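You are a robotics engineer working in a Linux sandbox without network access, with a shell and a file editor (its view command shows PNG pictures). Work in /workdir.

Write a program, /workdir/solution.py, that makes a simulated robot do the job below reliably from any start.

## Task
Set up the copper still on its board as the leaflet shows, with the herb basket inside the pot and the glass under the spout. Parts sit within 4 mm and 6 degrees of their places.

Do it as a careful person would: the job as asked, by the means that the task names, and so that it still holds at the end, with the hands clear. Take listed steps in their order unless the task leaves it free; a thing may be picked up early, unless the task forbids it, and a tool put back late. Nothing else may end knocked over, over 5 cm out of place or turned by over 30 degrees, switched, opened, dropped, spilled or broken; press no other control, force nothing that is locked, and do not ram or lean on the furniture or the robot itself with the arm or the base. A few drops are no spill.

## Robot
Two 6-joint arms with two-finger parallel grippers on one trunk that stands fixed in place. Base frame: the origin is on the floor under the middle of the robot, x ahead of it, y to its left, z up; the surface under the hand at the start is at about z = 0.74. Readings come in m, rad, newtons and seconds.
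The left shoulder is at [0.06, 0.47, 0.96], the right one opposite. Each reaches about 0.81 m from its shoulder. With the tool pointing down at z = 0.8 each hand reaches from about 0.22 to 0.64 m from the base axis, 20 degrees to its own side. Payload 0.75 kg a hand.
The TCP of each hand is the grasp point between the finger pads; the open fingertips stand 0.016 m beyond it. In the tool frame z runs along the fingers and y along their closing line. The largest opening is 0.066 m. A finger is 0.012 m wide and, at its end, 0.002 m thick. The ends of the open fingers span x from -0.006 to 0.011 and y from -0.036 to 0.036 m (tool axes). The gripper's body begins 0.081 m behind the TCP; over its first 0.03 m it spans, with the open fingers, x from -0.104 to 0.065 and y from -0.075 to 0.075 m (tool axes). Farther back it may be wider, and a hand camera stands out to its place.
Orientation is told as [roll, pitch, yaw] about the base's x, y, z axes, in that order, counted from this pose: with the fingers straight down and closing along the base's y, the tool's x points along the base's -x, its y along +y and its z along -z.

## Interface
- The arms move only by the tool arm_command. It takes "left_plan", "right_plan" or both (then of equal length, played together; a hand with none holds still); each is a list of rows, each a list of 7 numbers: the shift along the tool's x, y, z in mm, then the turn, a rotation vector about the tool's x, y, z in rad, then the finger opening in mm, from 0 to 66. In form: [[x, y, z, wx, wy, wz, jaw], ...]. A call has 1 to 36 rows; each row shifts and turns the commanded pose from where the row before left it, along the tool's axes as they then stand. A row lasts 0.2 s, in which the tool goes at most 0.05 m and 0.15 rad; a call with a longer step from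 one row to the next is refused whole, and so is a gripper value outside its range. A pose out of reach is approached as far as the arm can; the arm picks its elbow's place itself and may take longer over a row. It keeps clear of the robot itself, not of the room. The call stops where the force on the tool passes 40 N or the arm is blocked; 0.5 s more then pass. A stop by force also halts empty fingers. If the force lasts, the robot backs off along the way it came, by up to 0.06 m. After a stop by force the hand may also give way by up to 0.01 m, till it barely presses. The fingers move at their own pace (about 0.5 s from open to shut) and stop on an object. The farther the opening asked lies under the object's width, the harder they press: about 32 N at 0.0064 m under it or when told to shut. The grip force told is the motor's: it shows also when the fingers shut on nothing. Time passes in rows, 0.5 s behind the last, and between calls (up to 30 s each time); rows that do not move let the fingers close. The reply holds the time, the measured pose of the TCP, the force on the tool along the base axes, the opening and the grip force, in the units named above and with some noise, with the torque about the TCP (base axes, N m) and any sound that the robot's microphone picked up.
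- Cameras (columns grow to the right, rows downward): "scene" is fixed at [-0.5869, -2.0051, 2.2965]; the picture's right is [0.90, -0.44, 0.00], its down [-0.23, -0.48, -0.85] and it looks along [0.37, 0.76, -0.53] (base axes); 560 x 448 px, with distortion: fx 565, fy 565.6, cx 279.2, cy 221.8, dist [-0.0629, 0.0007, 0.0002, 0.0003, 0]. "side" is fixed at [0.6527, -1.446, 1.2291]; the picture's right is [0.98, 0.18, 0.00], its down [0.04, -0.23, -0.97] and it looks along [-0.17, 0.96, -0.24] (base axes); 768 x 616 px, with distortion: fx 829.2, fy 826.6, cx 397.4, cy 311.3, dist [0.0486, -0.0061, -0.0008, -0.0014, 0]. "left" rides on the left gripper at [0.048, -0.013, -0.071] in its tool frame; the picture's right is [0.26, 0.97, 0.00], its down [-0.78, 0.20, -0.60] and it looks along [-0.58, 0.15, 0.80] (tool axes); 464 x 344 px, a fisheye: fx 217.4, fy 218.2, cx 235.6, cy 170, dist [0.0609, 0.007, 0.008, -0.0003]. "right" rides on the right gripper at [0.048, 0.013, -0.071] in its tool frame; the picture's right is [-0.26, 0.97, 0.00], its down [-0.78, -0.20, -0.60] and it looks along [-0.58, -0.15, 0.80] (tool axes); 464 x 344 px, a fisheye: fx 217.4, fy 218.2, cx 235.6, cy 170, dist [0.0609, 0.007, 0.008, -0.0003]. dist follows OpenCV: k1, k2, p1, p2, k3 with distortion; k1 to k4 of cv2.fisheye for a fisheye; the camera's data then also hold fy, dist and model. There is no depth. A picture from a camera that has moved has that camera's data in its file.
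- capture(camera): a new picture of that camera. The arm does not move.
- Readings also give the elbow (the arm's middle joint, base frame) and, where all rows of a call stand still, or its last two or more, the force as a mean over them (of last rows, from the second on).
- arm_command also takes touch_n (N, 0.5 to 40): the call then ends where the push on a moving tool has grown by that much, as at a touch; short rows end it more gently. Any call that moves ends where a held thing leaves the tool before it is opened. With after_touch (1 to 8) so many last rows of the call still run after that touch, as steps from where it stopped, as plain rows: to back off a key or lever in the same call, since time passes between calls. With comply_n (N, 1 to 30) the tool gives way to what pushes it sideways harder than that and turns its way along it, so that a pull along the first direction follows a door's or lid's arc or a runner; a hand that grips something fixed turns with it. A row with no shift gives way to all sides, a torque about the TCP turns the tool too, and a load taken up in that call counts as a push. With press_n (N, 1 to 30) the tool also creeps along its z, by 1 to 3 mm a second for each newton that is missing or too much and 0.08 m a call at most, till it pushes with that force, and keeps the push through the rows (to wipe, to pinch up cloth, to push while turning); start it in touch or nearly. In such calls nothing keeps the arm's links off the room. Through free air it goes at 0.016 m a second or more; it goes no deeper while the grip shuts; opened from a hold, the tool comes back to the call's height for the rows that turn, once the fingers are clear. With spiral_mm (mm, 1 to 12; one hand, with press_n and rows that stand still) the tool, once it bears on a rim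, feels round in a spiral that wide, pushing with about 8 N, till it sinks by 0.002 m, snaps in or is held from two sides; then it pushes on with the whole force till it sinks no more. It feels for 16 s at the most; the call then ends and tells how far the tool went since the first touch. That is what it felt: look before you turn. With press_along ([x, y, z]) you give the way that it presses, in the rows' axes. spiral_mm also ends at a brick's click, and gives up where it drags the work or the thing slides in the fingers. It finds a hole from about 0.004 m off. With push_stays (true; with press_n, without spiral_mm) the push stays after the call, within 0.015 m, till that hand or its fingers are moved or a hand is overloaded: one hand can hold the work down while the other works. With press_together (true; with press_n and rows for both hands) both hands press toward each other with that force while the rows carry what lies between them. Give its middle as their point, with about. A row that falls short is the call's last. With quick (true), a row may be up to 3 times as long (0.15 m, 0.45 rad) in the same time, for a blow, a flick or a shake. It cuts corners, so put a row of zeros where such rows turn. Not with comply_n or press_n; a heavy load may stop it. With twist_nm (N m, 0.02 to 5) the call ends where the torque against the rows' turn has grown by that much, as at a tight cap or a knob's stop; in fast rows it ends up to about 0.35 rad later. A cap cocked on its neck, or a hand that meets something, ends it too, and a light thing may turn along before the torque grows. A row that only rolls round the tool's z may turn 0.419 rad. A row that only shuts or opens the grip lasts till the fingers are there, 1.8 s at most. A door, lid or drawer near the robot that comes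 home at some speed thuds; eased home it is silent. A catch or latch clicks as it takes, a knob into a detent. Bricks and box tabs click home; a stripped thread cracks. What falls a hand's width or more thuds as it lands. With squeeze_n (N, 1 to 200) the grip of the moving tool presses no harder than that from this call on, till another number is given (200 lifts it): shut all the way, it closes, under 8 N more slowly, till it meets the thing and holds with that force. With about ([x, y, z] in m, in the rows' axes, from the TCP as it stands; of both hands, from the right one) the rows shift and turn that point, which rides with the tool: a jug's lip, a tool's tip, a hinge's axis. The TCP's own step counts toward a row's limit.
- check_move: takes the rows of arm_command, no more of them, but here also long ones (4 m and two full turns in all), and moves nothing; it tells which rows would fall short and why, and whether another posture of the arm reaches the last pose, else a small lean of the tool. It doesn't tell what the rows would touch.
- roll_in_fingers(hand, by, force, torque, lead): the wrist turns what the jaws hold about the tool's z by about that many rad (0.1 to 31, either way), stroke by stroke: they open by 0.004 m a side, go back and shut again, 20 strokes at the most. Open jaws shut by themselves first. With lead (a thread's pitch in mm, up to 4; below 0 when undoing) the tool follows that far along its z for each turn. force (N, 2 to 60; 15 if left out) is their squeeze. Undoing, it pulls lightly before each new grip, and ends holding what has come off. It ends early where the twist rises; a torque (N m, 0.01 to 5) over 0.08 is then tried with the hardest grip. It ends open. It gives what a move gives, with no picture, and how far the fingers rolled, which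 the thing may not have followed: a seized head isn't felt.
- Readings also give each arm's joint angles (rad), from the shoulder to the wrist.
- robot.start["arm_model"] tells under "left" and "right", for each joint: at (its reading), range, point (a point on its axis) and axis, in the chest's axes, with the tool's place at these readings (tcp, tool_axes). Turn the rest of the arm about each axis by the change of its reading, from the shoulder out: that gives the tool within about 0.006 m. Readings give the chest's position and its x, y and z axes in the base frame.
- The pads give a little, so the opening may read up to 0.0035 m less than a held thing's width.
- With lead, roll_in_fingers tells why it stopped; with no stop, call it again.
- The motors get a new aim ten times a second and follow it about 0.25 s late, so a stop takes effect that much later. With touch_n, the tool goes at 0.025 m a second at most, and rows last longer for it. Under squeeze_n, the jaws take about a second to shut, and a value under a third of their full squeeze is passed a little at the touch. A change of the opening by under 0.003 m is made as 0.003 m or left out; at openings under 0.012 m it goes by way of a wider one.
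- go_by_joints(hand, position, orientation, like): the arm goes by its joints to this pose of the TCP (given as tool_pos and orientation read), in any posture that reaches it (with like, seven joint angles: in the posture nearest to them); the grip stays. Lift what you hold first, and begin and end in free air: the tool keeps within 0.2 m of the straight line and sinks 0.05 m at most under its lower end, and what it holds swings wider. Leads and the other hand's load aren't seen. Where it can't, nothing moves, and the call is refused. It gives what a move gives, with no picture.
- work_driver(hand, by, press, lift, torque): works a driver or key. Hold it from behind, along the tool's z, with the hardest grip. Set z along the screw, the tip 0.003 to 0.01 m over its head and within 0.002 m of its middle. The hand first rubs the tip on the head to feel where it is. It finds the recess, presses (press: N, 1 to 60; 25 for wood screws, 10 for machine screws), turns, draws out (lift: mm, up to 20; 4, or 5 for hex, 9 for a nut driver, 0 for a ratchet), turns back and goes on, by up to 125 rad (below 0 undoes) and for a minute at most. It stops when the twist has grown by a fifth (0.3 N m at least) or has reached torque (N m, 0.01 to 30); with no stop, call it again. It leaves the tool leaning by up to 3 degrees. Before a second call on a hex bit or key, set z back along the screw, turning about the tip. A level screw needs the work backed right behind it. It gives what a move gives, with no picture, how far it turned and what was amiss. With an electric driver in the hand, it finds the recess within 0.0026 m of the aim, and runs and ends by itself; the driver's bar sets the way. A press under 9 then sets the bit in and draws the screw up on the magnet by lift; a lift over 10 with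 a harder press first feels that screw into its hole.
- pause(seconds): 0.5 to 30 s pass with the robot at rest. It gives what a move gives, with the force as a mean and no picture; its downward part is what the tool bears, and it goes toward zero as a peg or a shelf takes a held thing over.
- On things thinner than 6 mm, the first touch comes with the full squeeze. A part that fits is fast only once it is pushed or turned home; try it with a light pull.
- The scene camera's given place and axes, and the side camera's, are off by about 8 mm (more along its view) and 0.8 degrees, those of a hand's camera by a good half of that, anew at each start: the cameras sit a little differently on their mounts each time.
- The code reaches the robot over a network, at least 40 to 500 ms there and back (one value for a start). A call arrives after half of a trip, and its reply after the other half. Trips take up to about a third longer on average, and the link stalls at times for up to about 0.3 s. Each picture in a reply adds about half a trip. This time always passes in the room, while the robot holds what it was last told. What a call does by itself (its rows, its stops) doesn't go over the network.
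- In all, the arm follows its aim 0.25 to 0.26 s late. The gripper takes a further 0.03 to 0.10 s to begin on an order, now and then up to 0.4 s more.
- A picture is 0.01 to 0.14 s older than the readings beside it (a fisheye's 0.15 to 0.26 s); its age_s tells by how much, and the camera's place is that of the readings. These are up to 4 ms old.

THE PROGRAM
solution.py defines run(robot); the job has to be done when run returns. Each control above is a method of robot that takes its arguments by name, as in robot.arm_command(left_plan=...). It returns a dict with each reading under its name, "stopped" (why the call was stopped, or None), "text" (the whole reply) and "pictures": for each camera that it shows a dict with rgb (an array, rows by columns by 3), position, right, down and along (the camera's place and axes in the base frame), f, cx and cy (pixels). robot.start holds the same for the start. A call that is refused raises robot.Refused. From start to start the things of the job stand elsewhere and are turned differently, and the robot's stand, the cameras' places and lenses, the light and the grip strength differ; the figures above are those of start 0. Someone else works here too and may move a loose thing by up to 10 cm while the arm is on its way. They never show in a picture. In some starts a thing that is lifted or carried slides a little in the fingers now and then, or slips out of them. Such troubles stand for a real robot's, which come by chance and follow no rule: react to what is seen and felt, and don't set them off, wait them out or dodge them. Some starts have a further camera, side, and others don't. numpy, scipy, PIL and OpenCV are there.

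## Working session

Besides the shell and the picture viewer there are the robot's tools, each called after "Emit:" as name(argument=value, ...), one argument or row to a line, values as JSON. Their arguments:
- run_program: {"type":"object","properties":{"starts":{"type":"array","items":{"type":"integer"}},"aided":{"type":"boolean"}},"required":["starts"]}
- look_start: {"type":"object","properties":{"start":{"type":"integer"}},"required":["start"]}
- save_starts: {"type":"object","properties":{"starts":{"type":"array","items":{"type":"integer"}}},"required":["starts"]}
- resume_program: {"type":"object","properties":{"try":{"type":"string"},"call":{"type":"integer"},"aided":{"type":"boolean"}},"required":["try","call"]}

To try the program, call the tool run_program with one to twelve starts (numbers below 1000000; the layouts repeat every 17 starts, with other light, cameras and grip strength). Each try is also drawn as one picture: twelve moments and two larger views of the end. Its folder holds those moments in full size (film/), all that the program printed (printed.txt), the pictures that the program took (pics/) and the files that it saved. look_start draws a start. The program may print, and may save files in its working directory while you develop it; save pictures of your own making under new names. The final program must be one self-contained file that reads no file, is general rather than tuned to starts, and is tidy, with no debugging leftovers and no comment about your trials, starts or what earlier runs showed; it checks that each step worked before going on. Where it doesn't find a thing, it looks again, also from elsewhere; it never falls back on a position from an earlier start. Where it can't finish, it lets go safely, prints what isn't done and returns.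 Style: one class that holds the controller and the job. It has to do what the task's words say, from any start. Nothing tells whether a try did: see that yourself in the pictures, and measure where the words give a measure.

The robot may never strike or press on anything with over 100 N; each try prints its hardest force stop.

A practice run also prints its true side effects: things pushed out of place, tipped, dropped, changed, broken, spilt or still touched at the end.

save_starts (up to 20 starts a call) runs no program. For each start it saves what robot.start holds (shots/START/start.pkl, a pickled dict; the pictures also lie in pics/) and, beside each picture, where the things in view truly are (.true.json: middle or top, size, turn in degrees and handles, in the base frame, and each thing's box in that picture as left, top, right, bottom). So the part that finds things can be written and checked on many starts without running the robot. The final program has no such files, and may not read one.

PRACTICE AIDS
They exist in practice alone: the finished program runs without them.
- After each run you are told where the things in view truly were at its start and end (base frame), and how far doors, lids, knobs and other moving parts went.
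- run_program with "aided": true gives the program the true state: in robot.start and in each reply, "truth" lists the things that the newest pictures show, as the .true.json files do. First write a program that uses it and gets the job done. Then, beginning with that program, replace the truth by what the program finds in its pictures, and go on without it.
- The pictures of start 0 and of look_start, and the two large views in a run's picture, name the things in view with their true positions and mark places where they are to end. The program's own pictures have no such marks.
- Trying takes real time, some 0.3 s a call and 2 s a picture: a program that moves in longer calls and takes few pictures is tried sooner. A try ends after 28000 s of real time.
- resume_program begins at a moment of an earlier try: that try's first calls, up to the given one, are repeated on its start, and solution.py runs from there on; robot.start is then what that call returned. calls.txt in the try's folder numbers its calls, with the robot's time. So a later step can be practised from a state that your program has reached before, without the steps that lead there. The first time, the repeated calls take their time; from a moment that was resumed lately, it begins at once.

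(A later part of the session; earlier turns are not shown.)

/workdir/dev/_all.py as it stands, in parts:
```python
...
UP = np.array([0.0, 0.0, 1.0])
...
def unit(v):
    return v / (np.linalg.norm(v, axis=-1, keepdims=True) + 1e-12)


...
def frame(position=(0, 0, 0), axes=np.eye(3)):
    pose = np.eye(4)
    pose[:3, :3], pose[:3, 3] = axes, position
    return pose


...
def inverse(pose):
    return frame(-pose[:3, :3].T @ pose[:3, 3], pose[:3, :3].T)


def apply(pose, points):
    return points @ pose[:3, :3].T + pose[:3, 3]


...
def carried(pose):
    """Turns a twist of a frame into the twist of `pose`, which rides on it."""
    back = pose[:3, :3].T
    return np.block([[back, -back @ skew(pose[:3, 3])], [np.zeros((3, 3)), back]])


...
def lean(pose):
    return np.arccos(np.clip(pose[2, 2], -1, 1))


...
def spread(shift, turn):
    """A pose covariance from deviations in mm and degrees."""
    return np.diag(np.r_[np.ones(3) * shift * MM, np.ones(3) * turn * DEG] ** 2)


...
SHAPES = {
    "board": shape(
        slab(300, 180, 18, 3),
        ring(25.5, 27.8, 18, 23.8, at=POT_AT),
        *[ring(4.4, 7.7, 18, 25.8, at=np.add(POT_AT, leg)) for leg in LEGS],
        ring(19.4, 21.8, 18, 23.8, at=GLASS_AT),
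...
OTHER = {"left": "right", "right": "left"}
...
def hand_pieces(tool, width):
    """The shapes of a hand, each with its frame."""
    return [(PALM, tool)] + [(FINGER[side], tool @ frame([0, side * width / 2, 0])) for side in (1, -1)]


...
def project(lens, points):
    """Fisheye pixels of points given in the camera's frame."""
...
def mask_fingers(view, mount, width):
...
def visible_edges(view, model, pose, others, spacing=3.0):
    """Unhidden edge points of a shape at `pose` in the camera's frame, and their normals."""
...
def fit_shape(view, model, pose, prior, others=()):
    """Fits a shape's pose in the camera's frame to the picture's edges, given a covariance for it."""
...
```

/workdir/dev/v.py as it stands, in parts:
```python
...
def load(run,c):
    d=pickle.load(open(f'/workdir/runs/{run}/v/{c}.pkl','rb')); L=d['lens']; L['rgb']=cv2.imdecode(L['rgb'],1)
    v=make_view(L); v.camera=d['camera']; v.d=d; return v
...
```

```bash
cd /workdir; cat src/6d_plan.py; sed -n 110,196p src/5_grasps.py
```

```text
    # ------------------------------------------------------------ planning

    def has_seat(self, name):
        return PARTS[name].support in self.anchor and (name != "pipe" or "cooler" in self.anchor)

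    def seat(self, name):
        """Where a part belongs, by the places of the parts that bear it."""
        part = PARTS[name]
        support = self.pose(part.support)
        if name != "pipe":
            return frame(apply(support, part.seat + UP * part.entry) - UP * part.entry) @ spin(heading(support))
        top, inlet = (apply(self.pose(below), UP * SHAPES[below].high[2]) for below in ("head", "cooler"))
        span = inlet - top
        height = top[2] - SHAPES["head"].high[2] + part.seat[2]
        return frame([*(top + 0.3 * span)[:2], height]) @ spin(np.arctan2(span[1], span[0])) @ frame(
            [-0.3 * PIPE_SPAN * MM, 0, 0])

    def is_near_seat(self, name):
        return self.has_seat(name) and np.linalg.norm(self.pose(name)[:3, 3] - self.seat(name)[:3, 3]) < 0.03

    def bearing_costs(self, hand, name, tools):
        """How awkward it is to bear a part at tool frames; far out, the shoulder can hardly lift it."""
        overload = shoulder_torques(hand, tools, PARTS[name].mass) - self.easy_torque[hand]
        return self.strains(hand, tools) + 4 * np.maximum(overload, 0) ** 2

    def reach_costs(self, hand, name, tools, lift):
        return (self.bearing_costs(hand, name, tools) + 0.4 * self.strains(hand, raised(tools, lift), -0.04)
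                + 0.2 * self.strains(hand, backed(tools), -0.04))

    def hold_costs(self, hand, name, holds, pose, lift, scene):
        """Adds to the costs of holds on a part what it takes to reach it at a pose, to lift it, and to back off."""
        frames, openings, costs = holds
        tools = pose @ frames
        costs = costs + self.reach_costs(hand, name, tools, lift)
        for failed in self.shunned[hand]:
            costs += 1.5 * np.exp(-((tools - failed) ** 2 * [3, 3, 3, 300]).sum((1, 2)))
        scene = scene[(np.linalg.norm(scene - pose[:3, 3], axis=1) < 0.36) | (scene[:, 2] > 0.9)]
        for i in np.flatnonzero(np.isfinite(costs)):
            clear = np.inf
            for tool in (tools[i], backed(tools[i], 0.02), backed(tools[i]), raised(tools[i], lift)):
                if clear > GRAZE:
                    clear = min(clear, room(hand, tool, openings[i], scene))
            costs[i] += 2.5 * max(1 - clear / 0.016, 0) ** 2 + 2 * (clear < 2 * MM) + 8 * (clear <= 0)
            if clear <= GRAZE:
                costs[i] = np.inf
        return costs

    def seat_costs(self, hand, name, holds, scene):
        """For each hold, what it takes to seat a part with it, and how the part is tipped for that."""
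        costs = []
        for tip in PARTS[name].tips:
            if not costs or costs[0].min() > 3:
                costs.append(7 * lean(tip) + self.hold_costs(hand, name, holds, self.seat(name) @ tip,
                                                             PARTS[name].entry + HOVER, scene))
        return np.min(costs, 0), np.array(PARTS[name].tips)[np.argmin(costs, 0)]

    def present_holds(self, name):
        """The hold that a hand has on a part, for each turn that leaves the part as it is."""
        frames = np.array([turn @ inverse(self.own_pose(name)) for turn in same_turns(name)])
        return frames, np.full(len(frames), self.width[self.held_by[name]] + LEAST_RELEASE), np.zeros(len(frames))

    def release_opening(self, hand):
        """How wide the fingers may open where they are."""
        scene = self.scene(hand, [self.load_of(hand)])
        openings = np.minimum(self.width[hand] + np.array([0.014, 0.011, 0.008, LEAST_RELEASE]), OPEN)
        rooms = [min(hand_room(self.tool(hand), wide, scene), 2.5 * MM) for wide in openings]
        return openings[np.argmax(rooms)]

    def is_toppled(self, name):
        return lean(self.pose(name)) > 35 * DEG

    def stopovers(self, name, scene):
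        """Poses at which a part can change hands: on the free table if it stands safely, or in the air."""
        turns = [spin(angle) for angle in turns_of(name, 15 * DEG)] if name in PERIOD else [np.eye(4)]
        poses, unsteady = [], name in ("pipe", "thermometer")
        if not unsteady:
            spots = free_spots(name, scene)
            poses = [frame(spot) @ turn for spot in spots[::len(spots) * len(turns) // 1200 + 1] for turn in turns]
        if self.is_toppled(name):
            turns += [spin(way) @ frame(axes=rotation([0, tilt * DEG, 0]))
                      for way in AZIMUTHS[::6] for tilt in (45, 90)]
        if unsteady or self.is_toppled(name):
            tree = cKDTree(scene)
            middles = product((0.33, 0.42, 0.51, 0.58), (-0.22, -0.11, 0, 0.11, 0.22), (0.88, 0.95, 1.03))
            aloft = [frame(middle) @ turn @ frame(-middle_of(name)) for middle in middles for turn in turns]
            poses += [pose for pose in aloft if tree.query(apply(pose, SHAPES[name].cloud[::9]))[0].min() > 0.06]
        return poses

    def handover_cost(self, name, pose, giver, holds, giving, taking):
        """The best pair of holds that keeps two hands apart: its cost and the giver's hold."""
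        part, taker = PARTS[name], OTHER[giver]
        best = np.inf, 0
        for i in np.argsort(giving)[:40]:
            if giving[i] + taking.min() >= best[0]:
                break
            arm = arm_cloud(giver, pose @ holds[0][i], holds[1][i], 1)
            for j in np.argsort(taking)[:80]:
                if giving[i] + taking[j] >= best[0]:
                    break
                clear = min(hand_room(backed(pose @ part.frames[j], back), part.opening[j], arm) for back in (0, 0.03))
                if clear > 4 * MM:
                    best = min(best, (giving[i] + taking[j] + 1.5 * max(1 - clear / 0.014, 0) ** 2, i))
        return best

    def best_way(self, name, holds):
        """Chooses a hand and one of its holds, and the stopover that the part needs on its way, if any."""
        scene, seat = self.clouds([name]), self.seat(name)
        best = SimpleNamespace(cost=np.inf)
        for hand in holds:
            costs, tips = self.seat_costs(hand, name, holds[hand], scene)
            hold = costs.argmin()
            if costs[hold] < best.cost:
                best = SimpleNamespace(cost=costs[hold], hand=hand, hold=hold, tip=tips[hold], stopover=None)
        if best.cost < STOPOVER_COST + 0.3:
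            return best
        part, onward = graspable(name), {}
        for hand in HANDS:
            placing = self.seat_costs(hand, name, (part.frames, part.width + LEAST_RELEASE, part.cost), scene)[0]
            if self.is_toppled(name):  # once it is in a common grasp, it may stop over again
                placing = np.minimum(placing, np.where(part.cost < RESCUE, part.cost + 2 * STOPOVER_COST, np.inf))
            onward[hand] = part.frames, part.opening, best_of_kind(name, placing)

        def least(hand, frames, _, costs, pose):
            usable = np.isfinite(costs)
            return (costs[usable] + self.bearing_costs(hand, name, pose @ frames[usable])).min(initial=np.inf)

        ranked = []
        for pose in self.stopovers(name, scene):
            aloft = pose[2, 3] > TABLE + 0.02
            second = {hand: least(hand, *onward[hand], pose) for hand in HANDS}
            for giver in holds:
                taker = OTHER[giver] if aloft else min(HANDS, key=second.get)
                near = 0.1 * np.linalg.norm(pose[:3, 3] - seat[:3, 3]) + 0.2 * lean(pose)
                cost = least(giver, *holds[giver], pose) + second[taker] + near + aloft * fall_cost(name, pose)
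                ranked.append((cost, len(ranked), pose, giver, taker))
        for rank, (cost, _, pose, giver, taker) in enumerate(sorted(ranked)[:40]):
            if cost + STOPOVER_COST >= best.cost or rank >= 8 and np.isfinite(best.cost):
                break
            giving = self.hold_costs(giver, name, holds[giver], pose, HOVER, scene)
            taking = self.hold_costs(taker, name, onward[taker], pose, HOVER, scene)
            cost, hold = giving.min() + taking.min(), giving.argmin()
            if pose[2, 3] > TABLE + 0.02:
                cost, hold = self.handover_cost(name, pose, giver, holds[giver], giving, taking)
                cost += fall_cost(name, pose)
            if cost + STOPOVER_COST < best.cost:
                best = SimpleNamespace(cost=cost + STOPOVER_COST, hand=giver, hold=hold, tip=np.eye(4), stopover=pose)
        if not np.isfinite(best.cost):
            raise Failure(f"no hand can bring the {name} to its place")
        return best

    def best_grasp(self, name):
        """The hand and the grasp with which to take a part, from the table or from the other hand."""
        part, pose, giver = graspable(name), self.pose(name), self.held_by.get(name)
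        scene = self.clouds([name])
        if giver:
            scene = np.r_[scene, arm_cloud(giver, self.tool(giver), self.width[giver] + LEAST_RELEASE, 1)]
        holds, lift = (part.frames, part.opening, part.cost), 0 if giver else self.lift_for(name)
        taking = {hand: self.hold_costs(hand, name, holds, pose, lift, scene) for hand in HANDS if hand != giver}
        way = self.best_way(name, {hand: (part.frames, part.width + LEAST_RELEASE, best_of_kind(name, costs))
                                   for hand, costs in taking.items()})
        return way.hand, name, np.where(part.kind == part.kind[way.hold], taking[way.hand], np.inf).argmin()

    def lift_for(self, name):
        """How far a part has to rise to come free of what it stands in."""
        return HOVER + (PARTS[name].entry if self.is_near_seat(name) or name == "pipe" else 0)

    def watch(self, hand, target, subjects, earlier=(), keep_clear=(), distances=(0.17, 0.21, 0.26, 0.32), dip=0.5):
        """Brings a camera to where it sees parts round a target well, across the earlier lines of sight, and looks."""
        self.jaw[hand] = OPEN
        tools, ways, distance = viewpoints(self.mount(hand), target, np.array(distances))
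        travel = np.linalg.norm((self.postures(hand, tools) - self.joints[hand]) * [1, 1, 1, 0.3, 0.3, 0.3], axis=1)
        costs = self.strains(hand, tools, 0.05) + 6 * distance + 1.5 * (np.arcsin(-ways[:, 2]) - dip) ** 2
        costs += 0.15 * travel
        for way in earlier:
            costs += 2 * (unit(ways[:, :2]) @ unit(way[:2])) ** 2 + 2 * np.exp(10 * (ways @ way - 1))
        if not subjects:  # a search needs the whole picture round the target
            costs -= 8 * (ways * (tools @ self.mount(hand))[:, :3, 2]).sum(1)
        other = OTHER[hand]
        scene = np.concatenate([self.scene(hand)] + [arm_cloud(other, tool, OPEN) for tool in keep_clear])
        marks = {}
        for name in subjects:
            cloud = apply(self.pose(name), SHAPES[name].cloud)
            marks[name] = cloud[np.argsort(np.linalg.norm(cloud - target, axis=1))[:240:10]]
        if subjects[:1] == ["cooler"]:
            marks["spout"] = apply(self.pose("cooler"), SPOUT_BACK)
            costs += (ways @ self.pose("cooler")[:3, 0]) ** 2
        screens = [(name, SHAPES[name], inverse(self.pose(name))) for name in self.anchor] + [
            (None, model, inverse(pose)) for model, pose in hand_pieces(self.tool(other), self.width[other])]

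        def hidden(name, tool):
            eye = (tool @ self.mount(hand))[:3, 3]
            fingers = [(None, model, inverse(pose)) for model, pose in hand_pieces(tool, OPEN)[1:]]
            return np.any([blocked(model, apply(back, eye), apply(back, marks[name]))
                           for screen, model, back in screens + fingers
                           if screen not in subjects or name == "spout"], 0).mean()

        choices, waiting = [], list(np.argsort(costs)[:np.isfinite(costs).sum()][:500])
        for margin in [0.02] * 4 + [0.012] * 6:
            while waiting and len(choices) < 40 and costs[waiting[0]] < min(choices, default=[np.inf])[0]:
                i = waiting.pop(0)
                if room(hand, tools[i], OPEN, scene) > 0.024:
                    choices.append((costs[i] + 4 * max((hidden(name, tools[i]) for name in marks), default=0), i))
            if not choices:
                break
            choices.sort()
            i = choices.pop(0)[1]
            stages = self.route(hand, tools[i], margin)
            with suppress(Failure):
                if stages:
                    self.drive(hand, stages, 1.0 if margin > 0.015 else 0.75)
                    view = self.look(hand)
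                    view.way = ways[i]
                    return view
        raise Failure(f"the {hand} camera finds no place to look from")

def backed(tool, distance=BACK_OFF):
    return tool @ frame(-UP * distance)


def same_turns(name):
    """The turns about its upright that leave a part as it is."""
    return [spin(angle) for angle in (np.arange(0, 6.28, PERIOD[name]) if name in PERIOD else FINE_TURNS)]


def best_of_kind(name, costs):
    """For each grasp, the least cost among those of its kind."""
    kinds = PARTS[name].kind
    least = np.full(kinds.max() + 1, np.inf)
    np.minimum.at(least, kinds, costs)
    return least[kinds]


def graspable(name):
    """A part's grasps, with those ruled out in which the hand would meet the part itself."""
    grasps, cloud = PARTS[name], SHAPES[name].cloud
    if not grasps.checked:
        for i, tool in enumerate(grasps.frames):
            way_in = [hand_room(backed(tool, back), grasps.opening[i], cloud) for back in (0, 0.012, 0.025)]
            if hand_room(tool, grasps.width[i] + 4 * MM, cloud) < 0 or min(way_in) < 2 * MM:
                grasps.cost[i] = np.inf
        grasps.checked = True
    return grasps


def free_air(points, fence=0.70):
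    """The least distance of points from the table, the robot's platform and the leaflet's stand."""
    x, y, z = points.T
    leaflet = np.maximum(0.87 * (fence + 0.55 * (z - TABLE) - x), np.abs(y) - 0.42)
    return min(z.min() - TABLE, np.maximum(x - 0.22, z - 0.91).min(), leaflet.min(), 0.84 - x.max())


def free_spots(name, scene):
    """Points on the table with room for a part."""
    radius = np.abs([SHAPES[name].low[:2], SHAPES[name].high[:2]]).max() * (0.75 if name == "pipe" else 1)
    spots = np.mgrid[0.3:0.67:0.02, -0.44:0.45:0.02, TABLE:1:1].reshape(3, -1).T
    clear = cKDTree(scene[:, :2]).query(spots[:, :2])[0] - radius
    return spots[(clear > 0.015) & (spots[:, 0] - radius > TABLE_EDGE + 0.01)]


def fall_cost(name, pose):
    """What it is worth to keep a part low and away from the table's edge, in case it slips."""
    x, _, z = apply(pose, middle_of(name))
    return 4 * max(z - 0.88, 0) + 7 * max(TABLE_EDGE + 0.22 - x, 0)


def arm_cloud(hand, tool, width, step=3):
    """Points on the surface of a whole arm."""
    chain = linkage(hand, joints_for(hand, tool))
    links = np.r_[np.linspace(SHOULDER[hand], chain.elbow, 12), np.linspace(chain.elbow, chain.wrist, 16)]
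    around = unit(np.delete(np.indices((3, 3, 3)).reshape(3, -1).T - 1.0, 13, 0)) * LINK_RADIUS
    return np.concatenate([(links[:, None] + around).reshape(-1, 3)]
                          + [apply(pose, model.cloud[::step]) for model, pose in hand_pieces(tool, width)])


def room(hand, tool, width, scene, load=None):
    """The least distance of a hand, its forearm and its load (a shape and its pose in the hand) from all else."""
    least = min(hand_room(tool, width, scene), free_air(apply(tool, finger_corners(width)), 0.8),
                free_air(apply(tool, PALM_CORNERS)))
    high = scene[scene[:, 2] > 0.9]
    if len(high):
        chain = linkage(hand, joints_for(hand, tool))
        along = chain.wrist - chain.elbow
        nearest = chain.elbow + np.outer(np.clip((high - chain.elbow) @ along / FOREARM ** 2, 0, 1.05), along)
        least = min(least, np.linalg.norm(high - nearest, axis=1).min() - LINK_RADIUS)
    if load:
        model, pose = load[0], tool @ load[1]
        local = apply(inverse(pose), scene)
        local = local[((local > model.low - 0.03) & (local < model.high + 0.03)).all(1)]
        least = min(least, distance_to(model, local).min(initial=0.03), free_air(apply(pose, model.cloud[::4]), 0.8))
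    return least


def viewpoints(mount, target, distances):
    """Tool frames from which the camera has a target over the fingers, and the ways in which it then looks."""
    axes = np.array([aimed(azimuth, tilt) for azimuth in AZIMUTHS[::2] for tilt in TILTS[2::2]])
    rays = [mount[:3, :3] @ unit(np.array([side, up, 1])) for side, up in ((-0.5, -0.62), (0, -0.4), (0.5, -0.62))]
    axes, ways = np.tile(axes, (len(rays), 1, 1)), np.concatenate([axes @ ray for ray in rays])
    tools = np.tile(np.eye(4), (len(distances), len(axes), 1, 1))
    tools[..., :3, :3] = axes
    tools[..., :3, 3] = target - np.multiply.outer(distances, ways) - axes @ mount[:3, 3]
    return tools.reshape(-1, 4, 4), np.tile(ways, (len(distances), 1)), np.repeat(distances, len(axes))
```

```bash
cd /workdir/dev; cat th3.py th5.py th6.py z28.py; cat ed.py
```

```text
from q2 import *
import re,os
rows=[]
for f in sorted(glob.glob('/workdir/runs/02[4567]_*/log.txt')+glob.glob('/workdir/runs/03*/log.txt')):
    run=f.split('/')[-2]; free=0; ep=0
    for l in open(f):
        if re.search(r'LET_GO \w+ thermometer',l): free=1; ep+=1
        if re.search(r'jaw . 0 ->',l): free=0
        if free and ' look ' in l and ' ther' in l:
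            c=l.split()[0]; d=pickle.load(open(f'/workdir/runs/{run}/v/{c}.pkl','rb'))
            if 'thermometer' in d['truth'] and 'thermometer' in d['poses'] and abs(d['truth']['thermometer'][0]['centre'][2]-1.057)<.002: rows.append((run,ep,c))
pickle.dump(rows,open('th_rows.pkl','wb')); print(len(rows),len({r[:2] for r in rows}))
import pickle,numpy as np
np.set_printoptions(precision=1,suppress=True,linewidth=190)
O=pickle.load(open('th_out.pkl','rb')); G=lambda k,S:np.array([o[k] for o in S])
for d0,d1 in ((0,.095),(.095,.125),(.125,.16),(.16,.22),(.22,1)):
  for p0,p1 in ((-90,-3),(-3,8),(8,20),(20,35),(35,90)):
    S=[o for o in O if d0<=o['dist']<d1 and p0<=o['dip']<p1 and o['sup']>.55]; Z=[o for o in S if o['true']==0]; L=[o for o in S if o['true']>3]
    if len(S)>3: print(f'd{d0} dip{p0}',len(Z),len(L),*(['| zero: cross',np.array([G('cross',Z).mean(),G('cross',Z).std()]),'along',np.array([G('along',Z).mean(),G('along',Z).std(),abs(G('along',Z)).max()])] if Z else []),*(['| leaning err',np.percentile(np.hypot(G('cross',L),G('along',L))-G('true',L),[0,10,50,90,100])] if L else []))
import lib
from q2 import *
import re,os
n='thermometer'; eps=[]
for f in sorted(glob.glob('/workdir/runs/02[4567]_*/log.txt')+glob.glob('/workdir/runs/03*/log.txt')):
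    run=f.split('/')[-2]; cur=None
    for l in open(f):
        if re.search(r'INSERT \w+ thermometer',l):
            c=int(l.split()[0]); cur=dict(run=run,c=c,hand=l.split()[3],ev=[('look',c)]) if os.path.exists(f'/workdir/runs/{run}/st/c{c}.pkl') else None
            if cur: eps.append(cur)
        elif cur:
            if ' look ' in l: cur['ev'].append(('look',int(l.split()[0])))
            elif 'LOWER' in l: cur['ev'].append(('lower',0))
            elif 'LET_GO' in l: cur['ev'].append(('go',0))
            elif 'PICK' in l or 'FAIL' in l or 'END' in l: cur=None
eps=[e for e in eps if ('go',0) in e['ev'] and os.path.exists(f"/workdir/runs/{e['run']}/v/{e['c']}.pkl")]
def replay(e):
    B=state(e['run'],f"c{e['c']}"); B.gain=dict.fromkeys(HANDS,1.); h=e['hand']; B.loosen(n,B.play_of(n,.5,5)); res=[]; low=False; k=0; errs=[]
    for what,c in e['ev']:
        if what=='lower': low=True; continue
        if what=='go':
            res+=[np.degrees(lean(B.pose(n))),true]; P=B.pose(n); B.believe(n,frame([*P[:2,3],B.seat(n)[2,3]]),spread(1.5,4)); continue
        v=load(e['run'],c); d=v.d
        for g in HANDS: B.moved_to(g,d['joints'][g])
        B.width=dict(d['width']); mask_fingers(v,B.mount(d['hand']),B.width[d['hand']])
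        if n in B.held_by:
            if d['hand']==h: B.loosen(n,B.play_of(n,1,1) if low else B.play_of(n,.5,1.5) if c<e['c']+4 else B.play_of(n,.1,.3))
        else:
            k+=1
            if k==2: B.loosen(n,spread(1.5,4)/2)
            if k==4: res+=[np.degrees(lean(B.pose(n)))]; B.loosen(n,spread(.7,.7))
        F=B.study(d['hand'],v,[n,'pipe','head','board','cooler'])
        if n in d['truth']: true=d['truth'][n][0]['tilt']
    if k<4: res+=[np.degrees(lean(B.pose(n)))]
    return res+[np.degrees(lean(B.pose(n))),true]
if __name__=='__main__':
  for err in sys.argv[1:]:
    lib.DIAL_ERROR=float(err)*DEG; R=np.array([replay(e) for e in eps]); np.save(f'th6_{err}.npy',R); R=R[R[:,4]<20]
    print(err,len(R),'in hand err',np.percentile(R[:,0]-R[:,1],[0,5,50,95,100]),'inspect',np.percentile(R[:,2]-R[:,4],[0,5,50,95,100]),'review',np.percentile(R[:,3]-R[:,4],[0,5,50,95,100]),flush=True)
from sv import *
at={'burner':POT_AT,'trivet':POT_AT,'pot':POT_AT,'basket':POT_AT,'head':POT_AT,'thermometer':POT_AT,'glass':GLASS_AT,'cooler':(81.9,.5),'pipe':(-2.7,18.1)}
R={n:[] for n in at}; S={n:[] for n in at}
for run in RUNS:
    if run<sys.argv[1] or 'home: 9' not in open(f'/workdir/runs/{run}/printed.txt').read(): continue
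    D,n,T=pickle.load(open(f'/workdir/runs/{run}/st/end.pkl','rb')); t=T['board'][0]; B=StillBuilder.__new__(StillBuilder); B.__dict__.update(D)
    b=frame(t['centre'])@spin(np.radians(t['yaw'])); s=''
    for n in at:
        t=T[n][0]; e=apply(inverse(b),np.array(t['centre']))[:2]*1e3-at[n]; dy=np.degrees(wrapped(np.radians(t['yaw']-T['board'][0]['yaw']),PERIOD[n])) if n in PERIOD else 0
        R[n].append([*e,np.hypot(*e),t['tilt'],abs(dy)])
        if n not in('cooler','pipe'): S[n].append(np.hypot(*(apply(inverse(B.pose('board'))@B.pose(n),middle_of(n))[:2]*1e3-at[n])))
        if np.hypot(*e)>3 or t['tilt']>3 or abs(dy)>3: s+=f" {n} {np.hypot(*e):.1f} tilt {t['tilt']} dy {dy:.0f}"+(f' est {S[n][-1]:.1f}' if S[n] else '')
    if s: print(run,s)
for n,r in R.items(): r=np.array(r); print(n,len(r),'mean',r[:,:2].mean(0),'dist',np.percentile(r[:,2],[50,90,100]),'tilt',r[:,3].max(),'yaw',r[:,4].max(),'est',np.percentile(S[n],[50,90,100]) if S[n] else '')
def sub(f,a,b):
    f='/workdir/src/'+[x for x in __import__('os').listdir('/workdir/src') if x.startswith(f)][0]
    s=open(f).read(); assert s.count(a)==1,(f,a,s.count(a)); open(f,'w').write(s.replace(a,b))
def rep(f,a,b,new):
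    f='/workdir/src/'+[x for x in __import__('os').listdir('/workdir/src') if x.startswith(f)][0]
    s=open(f).read(); i=s.index(a); j=s.index(b,i+1) if b else len(s); open(f,'w').write(s[:i]+new+s[j:])
```

```bash
cd /workdir/dev; python th5.py; cat th4.py; grep -n "def carried" -A8 ../src/1_geometry.py; grep -n "def spread" -A6 ../src/1_geometry.py
```

```text
d0 dip-90 8 5 | zero: cross [-0.   0.2] along [-0.8  0.5  2.1] | leaning err [-1.2 -0.9 -0.   1.5  1.9]
d0 dip-3 9 16 | zero: cross [0.1 0.2] along [-0.6  0.9  1.8] | leaning err [-5.8 -5.3 -1.2 -0.3 -0.3]
d0 dip8 10 25 | zero: cross [0.1 0.4] along [0.6 1.5 4.8] | leaning err [-3.4 -2.3 -0.2  0.5  2.1]
d0 dip20 1 2 | zero: cross [-0.5  0. ] along [0.3 0.  0.3] | leaning err [-1.1 -1.  -0.8 -0.5 -0.5]
d0.095 dip-90 2 3 | zero: cross [-0.5  0. ] along [-1.4  0.4  1.8] | leaning err [-2.6 -2.3 -1.1 -1.  -1. ]
d0.095 dip-3 5 23 | zero: cross [0.1 0.1] along [0.4 0.5 0.9] | leaning err [-5.9 -5.4 -4.5 -0.2  0.1]
d0.095 dip8 38 58 | zero: cross [0.  0.3] along [0.4 1.4 6.1] | leaning err [-4.8 -2.8 -0.4  0.6  3.1]
d0.095 dip20 10 24 | zero: cross [0.1 0.3] along [0.5 0.1 0.7] | leaning err [-2.6 -2.1 -0.7  0.4  0.8]
d0.125 dip-90 4 2 | zero: cross [0.  0.4] along [-0.6  0.4  0.9] | leaning err [-1.  -0.9 -0.6 -0.3 -0.2]
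d0.125 dip-3 9 8 | zero: cross [-0.   0.8] along [0.2 1.6 2.6] | leaning err [-4.3 -3.7 -0.6  0.1  0.6]
d0.125 dip8 16 45 | zero: cross [0.1 0.5] along [1.6 2.1 7.2] | leaning err [-2.8 -1.9 -0.9  2.1  4.6]
d0.125 dip20 44 51 | zero: cross [-0.2  0.8] along [0.6 0.8 2.2] | leaning err [-3.8 -2.2 -0.8  0.2  1.5]
d0.16 dip-90 36 16 | zero: cross [-0.   0.4] along [-0.5  0.3  1.1] | leaning err [-1.7 -1.2 -0.3  1.4  1.6]
d0.16 dip-3 9 10 | zero: cross [0.3 0.4] along [-0.5  1.   1.6] | leaning err [-4.7 -3.4 -1.7 -0.1  0.3]
d0.16 dip8 6 3 | zero: cross [-0.3  0.5] along [-0.1  1.1  1.6] | leaning err [-1.9 -1.6 -0.7 -0.6 -0.6]
d0.16 dip20 18 26 | zero: cross [-1.4  1.6] along [-0.3  2.   3.7] | leaning err [-4.2 -3.6 -2.2  1.6  3.7]
d0.16 dip35 0 22 | leaning err [-5.  -3.8 -2.6 -0.3  1.4]
d0.22 dip-90 93 30 | zero: cross [-0.1  1. ] along [-0.5  1.6  4.4] | leaning err [-5.4 -4.2 -1.7  0.2  1.5]
d0.22 dip-3 12 23 | zero: cross [0.3 0.2] along [-0.3  0.5  1. ] | leaning err [-5.3 -4.5 -3.6 -1.8 -1.6]
from q2 import *
rows=pickle.load(open('th_rows.pkl','rb')); out=[]; n='thermometer'
for run,ep,c in rows:
    v=load(run,c); d=v.d; mask_fingers(v,d['mount'],d['width'][d['hand']]); back=inverse(v.camera); o=OTHER[d['hand']]
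    others=[(SHAPES[m],back@Q,.0003) for m,Q in d['poses'].items() if m!=n]+[(m,back@p,.002) for m,p in hand_pieces(d['tools'][o],d['width'][o])]
    P=d['poses'][n]; mid=apply(P,UP*.03); U=frame(mid-UP*.03); A=carried(frame(-UP*.025))
    f=fit_shape(v,SHAPES[n],back@U,A@spread([1.5,1.5,1],[4,4,.01])@A.T,others)
    if not f: continue
    Q=v.camera@f.pose; w=mid-v.camera[:3,3]; fw=unit(w*[1,1,0]); sd=np.cross(UP,fw)
    out.append(dict(run=run,ep=ep,c=int(c),dist=np.linalg.norm(w),dip=np.degrees(np.arcsin(-unit(w)[2])),az=np.degrees(np.arctan2(fw[1],fw[0])),sup=f.support,cnt=f.count,cross=np.degrees(Q[:3,2]@sd),along=np.degrees(Q[:3,2]@fw),true=d['truth'][n][0]['tilt'],est=np.degrees(lean(P)),up=Q[:3,2]))
pickle.dump(out,open('th_out.pkl','wb'))
73:def carried(pose):
74-    """Turns a twist of a frame into the twist of `pose`, which rides on it."""
75-    back = pose[:3, :3].T
76-    return np.block([[back, -back @ skew(pose[:3, 3])], [np.zeros((3, 3)), back]])
77-
78-
79-def heading(pose):
80-    return np.arctan2(pose[1, 0] - pose[0, 1], pose[0, 0] + pose[1, 1])
81-
98:def spread(shift, turn):
99-    """A pose covariance from deviations in mm and degrees."""
100-    return np.diag(np.r_[np.ones(3) * shift * MM, np.ones(3) * turn * DEG] ** 2)
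101-
102-
103-# ---------------------------------------------------------------- solids
104-# A solid has smooth skins, sharp creases and a signed distance. Sizes are given in mm.
```

```bash
cd /workdir/dev; export OMP_NUM_THREADS=1 OPENBLAS_NUM_THREADS=1; cat > th7.py <<'E'
import pickle,numpy as np,itertools
np.set_printoptions(precision=1,suppress=True,linewidth=190)
O=pickle.load(open('th_out.pkl','rb')); E={}
for o in O: E.setdefault((o['run'],o['ep']),[]).append(o)
for D,P in ((.16,35),(.16,20),(.2,20)):
    R=[]
    for k,S in E.items():
        S=[o for o in S if o['dist']<D and o['dip']<P and o['sup']>.55]
        for a,b in itertools.combinations(S,2):
            A=np.array([[-np.sin(np.radians(o['az'])),np.cos(np.radians(o['az']))] for o in (a,b)])
            if np.linalg.svd(A)[1][1]>.6 and a['true']==b['true']:
                t=np.linalg.norm(np.linalg.solve(A,[a['cross'],b['cross']])); R.append((t,a['true']))
                if abs(t-a['true'])>1.5 and P==35: print(k,f"{t:.1f}",a['true'],[(o['c'],round(o['dist'],2),round(o['dip']),round(o['sup'],2),o['cnt'],round(o['cross'],1)) for o in (a,b)])
    R=np.array(R); print(D,P,len(R),(R[:,1]>3).sum(),np.percentile(R[:,0]-R[:,1],[0,5,50,95,100]))
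E
python th7.py | tail -40
```

```text
('030_start115', 1) 2.9 6 [(475, np.float64(0.1), 6, np.float64(0.79), 59, np.float64(-2.5)), (483, np.float64(0.14), 25, np.float64(0.65), 59, np.float64(0.4))]
('030_start115', 1) 3.8 6 [(475, np.float64(0.1), 6, np.float64(0.79), 59, np.float64(-2.5)), (485, np.float64(0.12), 22, np.float64(0.72), 65, np.float64(1.7))]
('030_start115', 1) 3.4 6 [(475, np.float64(0.1), 6, np.float64(0.79), 59, np.float64(-2.5)), (487, np.float64(0.1), 17, np.float64(0.67), 68, np.float64(1.0))]
('030_start115', 1) 2.3 6 [(477, np.float64(0.15), 15, np.float64(0.79), 60, np.float64(-2.0)), (483, np.float64(0.14), 25, np.float64(0.65), 59, np.float64(0.4))]
('030_start115', 1) 3.2 6 [(477, np.float64(0.15), 15, np.float64(0.79), 60, np.float64(-2.0)), (485, np.float64(0.12), 22, np.float64(0.72), 65, np.float64(1.7))]
('030_start115', 1) 2.7 6 [(477, np.float64(0.15), 15, np.float64(0.79), 60, np.float64(-2.0)), (487, np.float64(0.1), 17, np.float64(0.67), 68, np.float64(1.0))]
('031_start130', 2) 2.0 0 [(496, np.float64(0.1), 23, np.float64(0.85), 70, np.float64(0.4)), (502, np.float64(0.15), 3, np.float64(0.77), 54, np.float64(-2.0))]
('031_start130', 2) 2.2 0 [(498, np.float64(0.14), 31, np.float64(0.8), 60, np.float64(-0.2)), (502, np.float64(0.15), 3, np.float64(0.77), 54, np.float64(-2.0))]
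('031_start135', 1) 5.3 7 [(485, np.float64(0.09), 4, np.float64(0.93), 60, np.float64(-2.3)), (493, np.float64(0.14), 26, np.float64(0.7), 61, np.float64(4.7))]
('031_start135', 1) 5.4 7 [(485, np.float64(0.09), 4, np.float64(0.93), 60, np.float64(-2.3)), (495, np.float64(0.12), 22, np.float64(0.74), 67, np.float64(4.8))]
('031_start135', 1) 5.3 7 [(487, np.float64(0.14), 14, np.float64(0.81), 59, np.float64(-2.4)), (493, np.float64(0.14), 26, np.float64(0.7), 61, np.float64(4.7))]
('031_start135', 1) 5.4 7 [(487, np.float64(0.14), 14, np.float64(0.81), 59, np.float64(-2.4)), (495, np.float64(0.12), 22, np.float64(0.74), 67, np.float64(4.8))]
('032_start151', 1) 3.4 5 [(577, np.float64(0.09), 0, np.float64(0.94), 62, np.float64(3.2)), (585, np.float64(0.14), 19, np.float64(0.61), 62, np.float64(2.7))]
0.16 35 107 76 [-3.7 -2.  -0.2  0.6  2.2]
0.16 20 57 40 [-3.3 -1.4 -0.   0.6  0.6]
0.2 20 103 56 [-3.3 -1.3  0.1  0.6  1.1]
```

```bash
cd /workdir/dev; export OMP_NUM_THREADS=1 OPENBLAS_NUM_THREADS=1; cat v.py | head -40; cat > th8.py <<'E'
from q2 import *
n='thermometer'; tiles=[]
for a in sys.argv[1:]:
    run,c=a.split(':')
    v=load(run,int(c)); d=v.d; mask_fingers(v,d['mount'],d['width'][d['hand']]); back=inverse(v.camera); o=OTHER[d['hand']]
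    others=[(SHAPES[m],back@Q,.0003) for m,Q in d['poses'].items() if m!=n]+[(m,back@p,.002) for m,p in hand_pieces(d['tools'][o],d['width'][o])]
    P=d['poses'][n]; mid=apply(P,UP*.03); U=frame(mid-UP*.03); A=carried(frame(-UP*.025))
    f=fit_shape(v,SHAPES[n],back@U,A@spread([1.5,1.5,1],[4,4,.01])@A.T,others)
    Q=v.camera@f.pose; w=mid-v.camera[:3,3]; fw=unit(w*[1,1,0]); sd=np.cross(UP,fw)
    print(a,'az',np.degrees(np.arctan2(fw[1],fw[0])).round(),'cross',np.degrees(Q[:3,2]@sd).round(1),'along',np.degrees(Q[:3,2]@fw).round(1),round(f.support,2),d['truth'][n][0])
    px=project(v.lens,apply(back,mid[None]))[0]; z=5; h=45
    M=np.array([[z,0,z*(h-px[0])],[0,z,z*(h-px[1])]]); im=cv2.warpAffine(np.uint8(np.clip(v.image,0,255)),M,(2*h*z,2*h*z),flags=cv2.INTER_CUBIC)
    im2=im.copy(); pts,_=visible_edges(v,SHAPES[n],f.pose,others)
    for p in project(v.lens,apply(f.pose,pts)): cv2.circle(im2,tuple(np.int32(M@[*p,1])),2,(255,0,0),-1)
    tiles.append(np.vstack([im,im2]))
cv2.imwrite('a.png',np.hstack(tiles)[...,::-1])
E
python th8.py 030_start115:475 030_start115:477 030_start115:483 030_start115:487
```

```text
from lib import *
# python v.py RUN call[:crop] ...   overlays of the filter's poses
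def load(run,c):
    d=pickle.load(open(f'/workdir/runs/{run}/v/{c}.pkl','rb')); L=d['lens']; L['rgb']=cv2.imdecode(L['rgb'],1)
    v=make_view(L); v.camera=d['camera']; v.d=d; return v
def draw(v,s=2,names=None,dots=True,label=''):
    d=v.d; back=inverse(v.camera); items=[]
    if dots:
      for n,P in d['poses'].items():
        if names and n not in names: continue
        others=[(SHAPES[m],back@Q,.0003) for m,Q in d['poses'].items() if m!=n]
        p,_=visible_edges(v,SHAPES[n],back@P,others,4.0)
        items.append((apply(back@P,p),(0,255,0) if n!=d['active'] else (255,0,255)))
    return overlay(v,items,s,label)
def crop(v,im,s,point,half):
    u=project(v.lens,apply(inverse(v.camera),np.array(point))); H,W=im.shape[:2]
    x,y=int(W-u[0]*s),int(H-u[1]*s); x=np.clip(x,half,W-half); y=np.clip(y,half,H-half)
    return im[y-half:y+half,x-half:x+half].copy()
if __name__=='__main__':
    run=sys.argv[1]; ims=[]
    for a in sys.argv[2:]:
        a=a.split(':'); v=load(run,a[0].rstrip('n')); dots=not a[0].endswith('n')
        if len(a)==1: ims.append(draw(v,1.5,dots=dots,label=a[0]))
        else:
            s=float(a[3]) if len(a)>3 else 3; P=v.d['poses'][a[1]]
            im=crop(v,draw(v,s,dots=dots),s,apply(P,UP*float(a[2])*MM),250); ims.append(cv2.putText(im,a[0],(5,20),0,.55,(0,255,255),2))
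    cols=3 if ims[0].shape[1]<600 else 2
    while len(ims)%cols and len(ims)>cols: ims.append(0*ims[0])
    cv2.imwrite('/workdir/dev/a.png',np.concatenate([np.concatenate(ims[i:i+cols],1) for i in range(0,len(ims),cols)]))
030_start115:475 az 26.0 cross -2.5 along 0.4 0.79 {'name': 'dial thermometer', 'centre': [0.454, 0.052, 1.057], 'size': [0.034, 0.034, 0.042], 'yaw': -123.0, 'tilt': 6, 'foot_top_z': [1.034, 1.08]}
030_start115:477 az 29.0 cross -2.0 along 2.5 0.79 {'name': 'dial thermometer', 'centre': [0.454, 0.052, 1.057], 'size': [0.034, 0.034, 0.042], 'yaw': -123.0, 'tilt': 6, 'foot_top_z': [1.034, 1.08]}
030_start115:483 az -41.0 cross 0.4 along 3.2 0.65 {'name': 'dial thermometer', 'centre': [0.454, 0.052, 1.057], 'size': [0.034, 0.034, 0.042], 'yaw': -123.0, 'tilt': 6, 'foot_top_z': [1.034, 1.08]}
030_start115:487 az -39.0 cross 1.0 along 3.1 0.67 {'name': 'dial thermometer', 'centre': [0.454, 0.052, 1.057], 'size': [0.034, 0.034, 0.042], 'yaw': -123.0, 'tilt': 6, 'foot_top_z': [1.034, 1.08]}
```

View /workdir/dev/a.png

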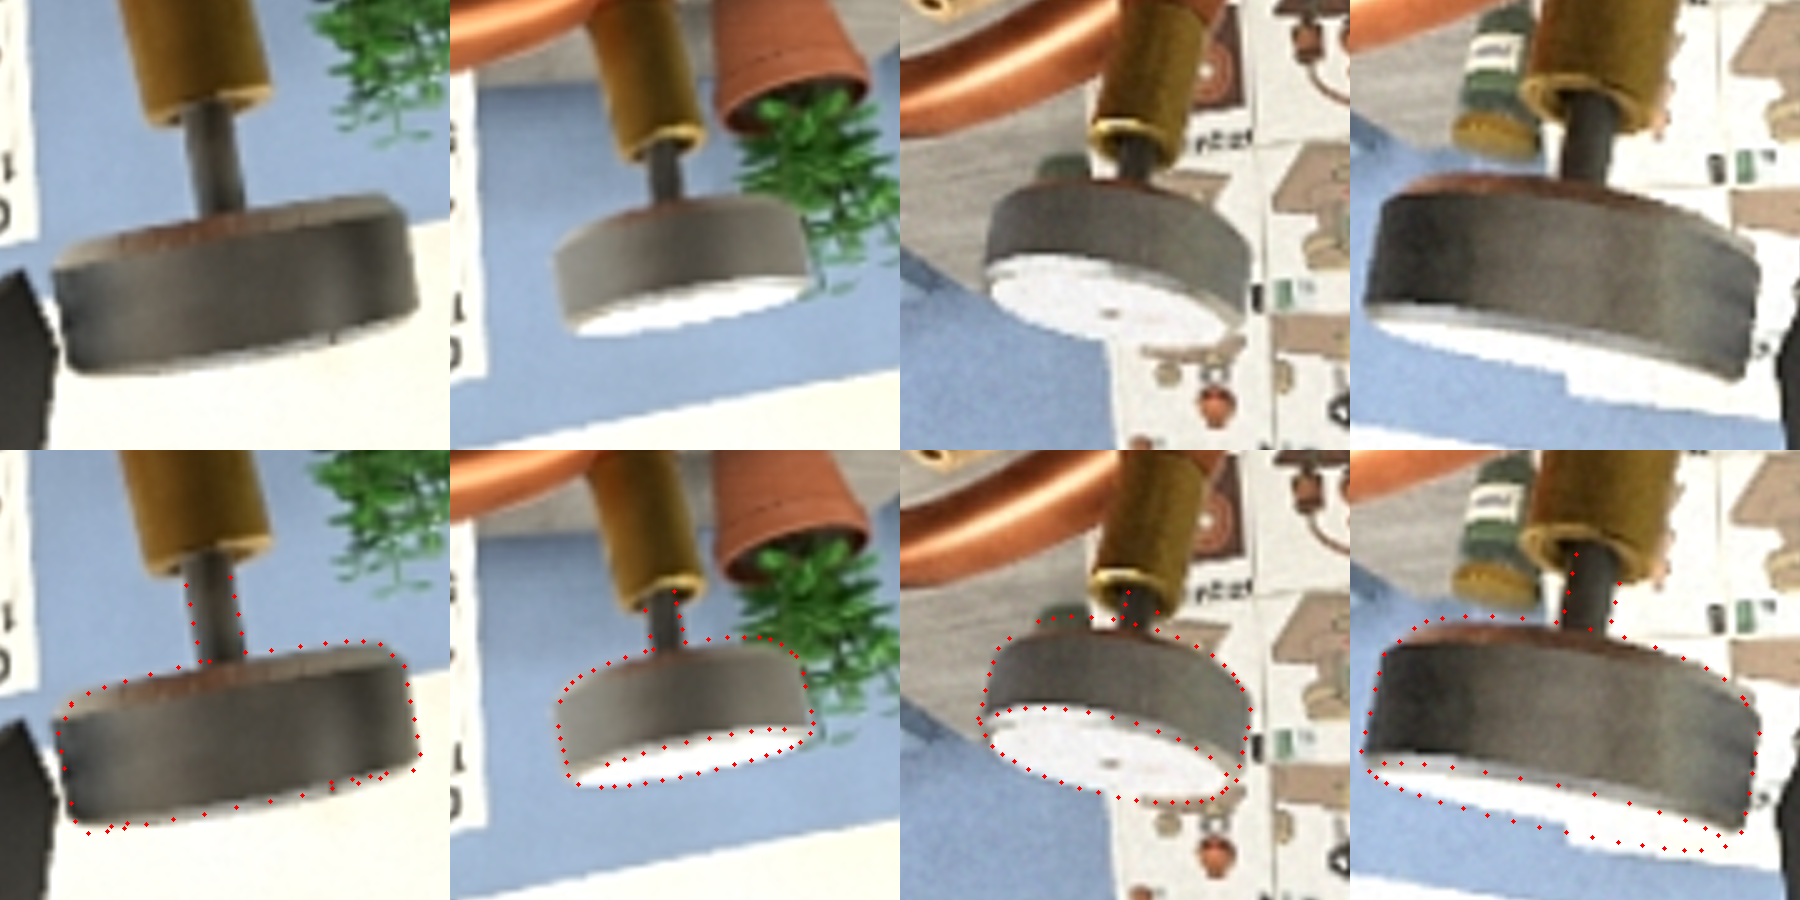

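```bash
cd /workdir/dev; export OMP_NUM_THREADS=1 OPENBLAS_NUM_THREADS=1; cat > th9.py <<'E'
import pickle,numpy as np
from q2 import *
rows=pickle.load(open('th_rows.pkl','rb')); E={}
for run,ep,c in rows: E.setdefault((run,ep),[]).append(c)
R=[]
for (run,ep),cs in E.items():
    r=[]
    for c in (cs[min(2,len(cs)-1)],cs[-1]):
        d=pickle.load(open(f'/workdir/runs/{run}/v/{c}.pkl','rb')); T,P=d['poses']['thermometer'],d['poses']['pipe']
        r+=[np.linalg.norm((apply(T,UP*.036)-apply(P,UP*.152))[:2])*1e3,np.linalg.norm((apply(T,UP*.036)-apply(P,UP*.136))[:2])*1e3,np.degrees(lean(T))]
    R.append([d['truth']['thermometer'][0]['tilt'],*r,len(cs)])
R=np.array(R)
for t in np.unique(R[:,0]):
    S=R[R[:,0]==t]; print(t,len(S),'dial off',np.sort(S[:,2]),'\n     end',np.sort(S[:,5]),'\n     lean',np.sort(S[:,3]))
E
python th9.py
```

```text
0.0 47 dial off [0.13 0.18 0.28 0.28 0.29 0.32 0.32 0.34 0.35 0.39 0.41 0.46 0.47 0.48 0.5  0.58 0.61 0.64 0.64 0.65 0.68 0.71 0.72 0.76 0.76 0.77 0.8  0.82 0.84 0.86 0.91 0.93 0.94 0.95 0.97 0.98 1.01
 1.06 1.09 1.12 1.13 1.23 1.24 1.24 1.29 1.6  4.02] 
     end [0.17 0.28 0.28 0.36 0.36 0.38 0.39 0.45 0.5  0.53 0.54 0.57 0.64 0.64 0.66 0.66 0.67 0.7  0.73 0.76 0.83 0.84 0.86 0.87 0.87 0.89 0.91 0.92 0.92 0.93 0.95 0.95 0.95 0.96 1.   1.   1.02
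 1.04 1.05 1.08 1.08 1.08 1.13 1.23 1.34 1.35 1.8 ] 
     lean [0.06 0.12 0.16 0.19 0.2  0.22 0.26 0.34 0.4  0.52 0.63 0.64 0.66 0.68 0.7  0.73 0.73 0.73 0.74 0.76 0.83 0.83 0.84 0.89 0.94 0.94 0.95 0.95 1.01 1.08 1.09 1.1  1.14 1.23 1.29 1.38 1.45
 1.47 1.49 1.59 1.81 2.2  2.28 2.31 3.41 3.58 6.99]
2.0 10 dial off [0.98 1.08 1.61 1.64 1.65 1.76 1.81 1.82 1.83 2.4 ] 
     end [1.03 1.41 1.45 1.48 1.49 1.54 1.6  1.8  2.11 2.38] 
     lean [1.09 1.43 1.74 2.11 2.21 2.44 2.52 2.56 3.   3.31]
3.0 9 dial off [1.38 1.75 1.87 1.91 1.96 2.12 2.23 2.23 2.56] 
     end [1.72 1.73 1.73 1.75 1.78 1.92 2.11 2.22 2.31] 
     lean [1.75 1.95 2.19 2.49 2.63 2.96 3.69 3.84 4.4 ]
4.0 8 dial off [1.85 1.97 1.98 2.17 2.24 2.29 2.66 2.85] 
     end [1.84 1.96 2.03 2.06 2.08 2.21 2.49 3.04] 
     lean [1.89 3.24 3.26 4.68 4.73 4.86 4.99 5.01]
5.0 18 dial off [1.6  2.07 2.07 2.25 2.27 2.36 2.45 2.46 2.49 2.58 2.58 2.6  2.86 2.88 2.94 3.01 3.13 3.24] 
     end [1.98 2.07 2.1  2.13 2.21 2.25 2.25 2.33 2.46 2.52 2.54 2.59 2.6  2.75 2.86 2.91 3.   3.05] 
     lean [2.74 3.38 3.58 3.75 4.47 4.54 4.59 4.63 4.69 4.8  4.92 5.22 5.26 5.4  5.41 5.41 5.45 5.56]
6.0 19 dial off [0.88 1.15 1.48 1.57 1.59 1.68 1.79 1.95 2.04 2.08 2.17 2.26 2.5  2.58 2.61 2.61 2.68 2.88 3.34] 
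     end [1.54 1.75 1.84 2.05 2.15 2.2  2.23 2.26 2.36 2.5  2.55 2.56 2.66 2.72 2.76 2.83 2.89 3.02 3.04] 
     lean [3.21 3.64 3.96 4.08 4.42 4.58 4.68 4.71 4.96 5.01 5.11 5.21 5.46 5.54 5.6  5.67 5.8  5.94 6.38]
7.0 11 dial off [1.58 2.47 2.52 2.65 2.82 2.84 2.84 2.92 2.96 3.24 3.36] 
     end [2.17 2.36 2.55 2.66 2.74 2.78 2.85 3.08 3.11 3.19 3.27] 
     lean [5.29 5.35 5.44 5.48 5.85 6.15 6.38 6.56 6.75 7.22 7.36]
```

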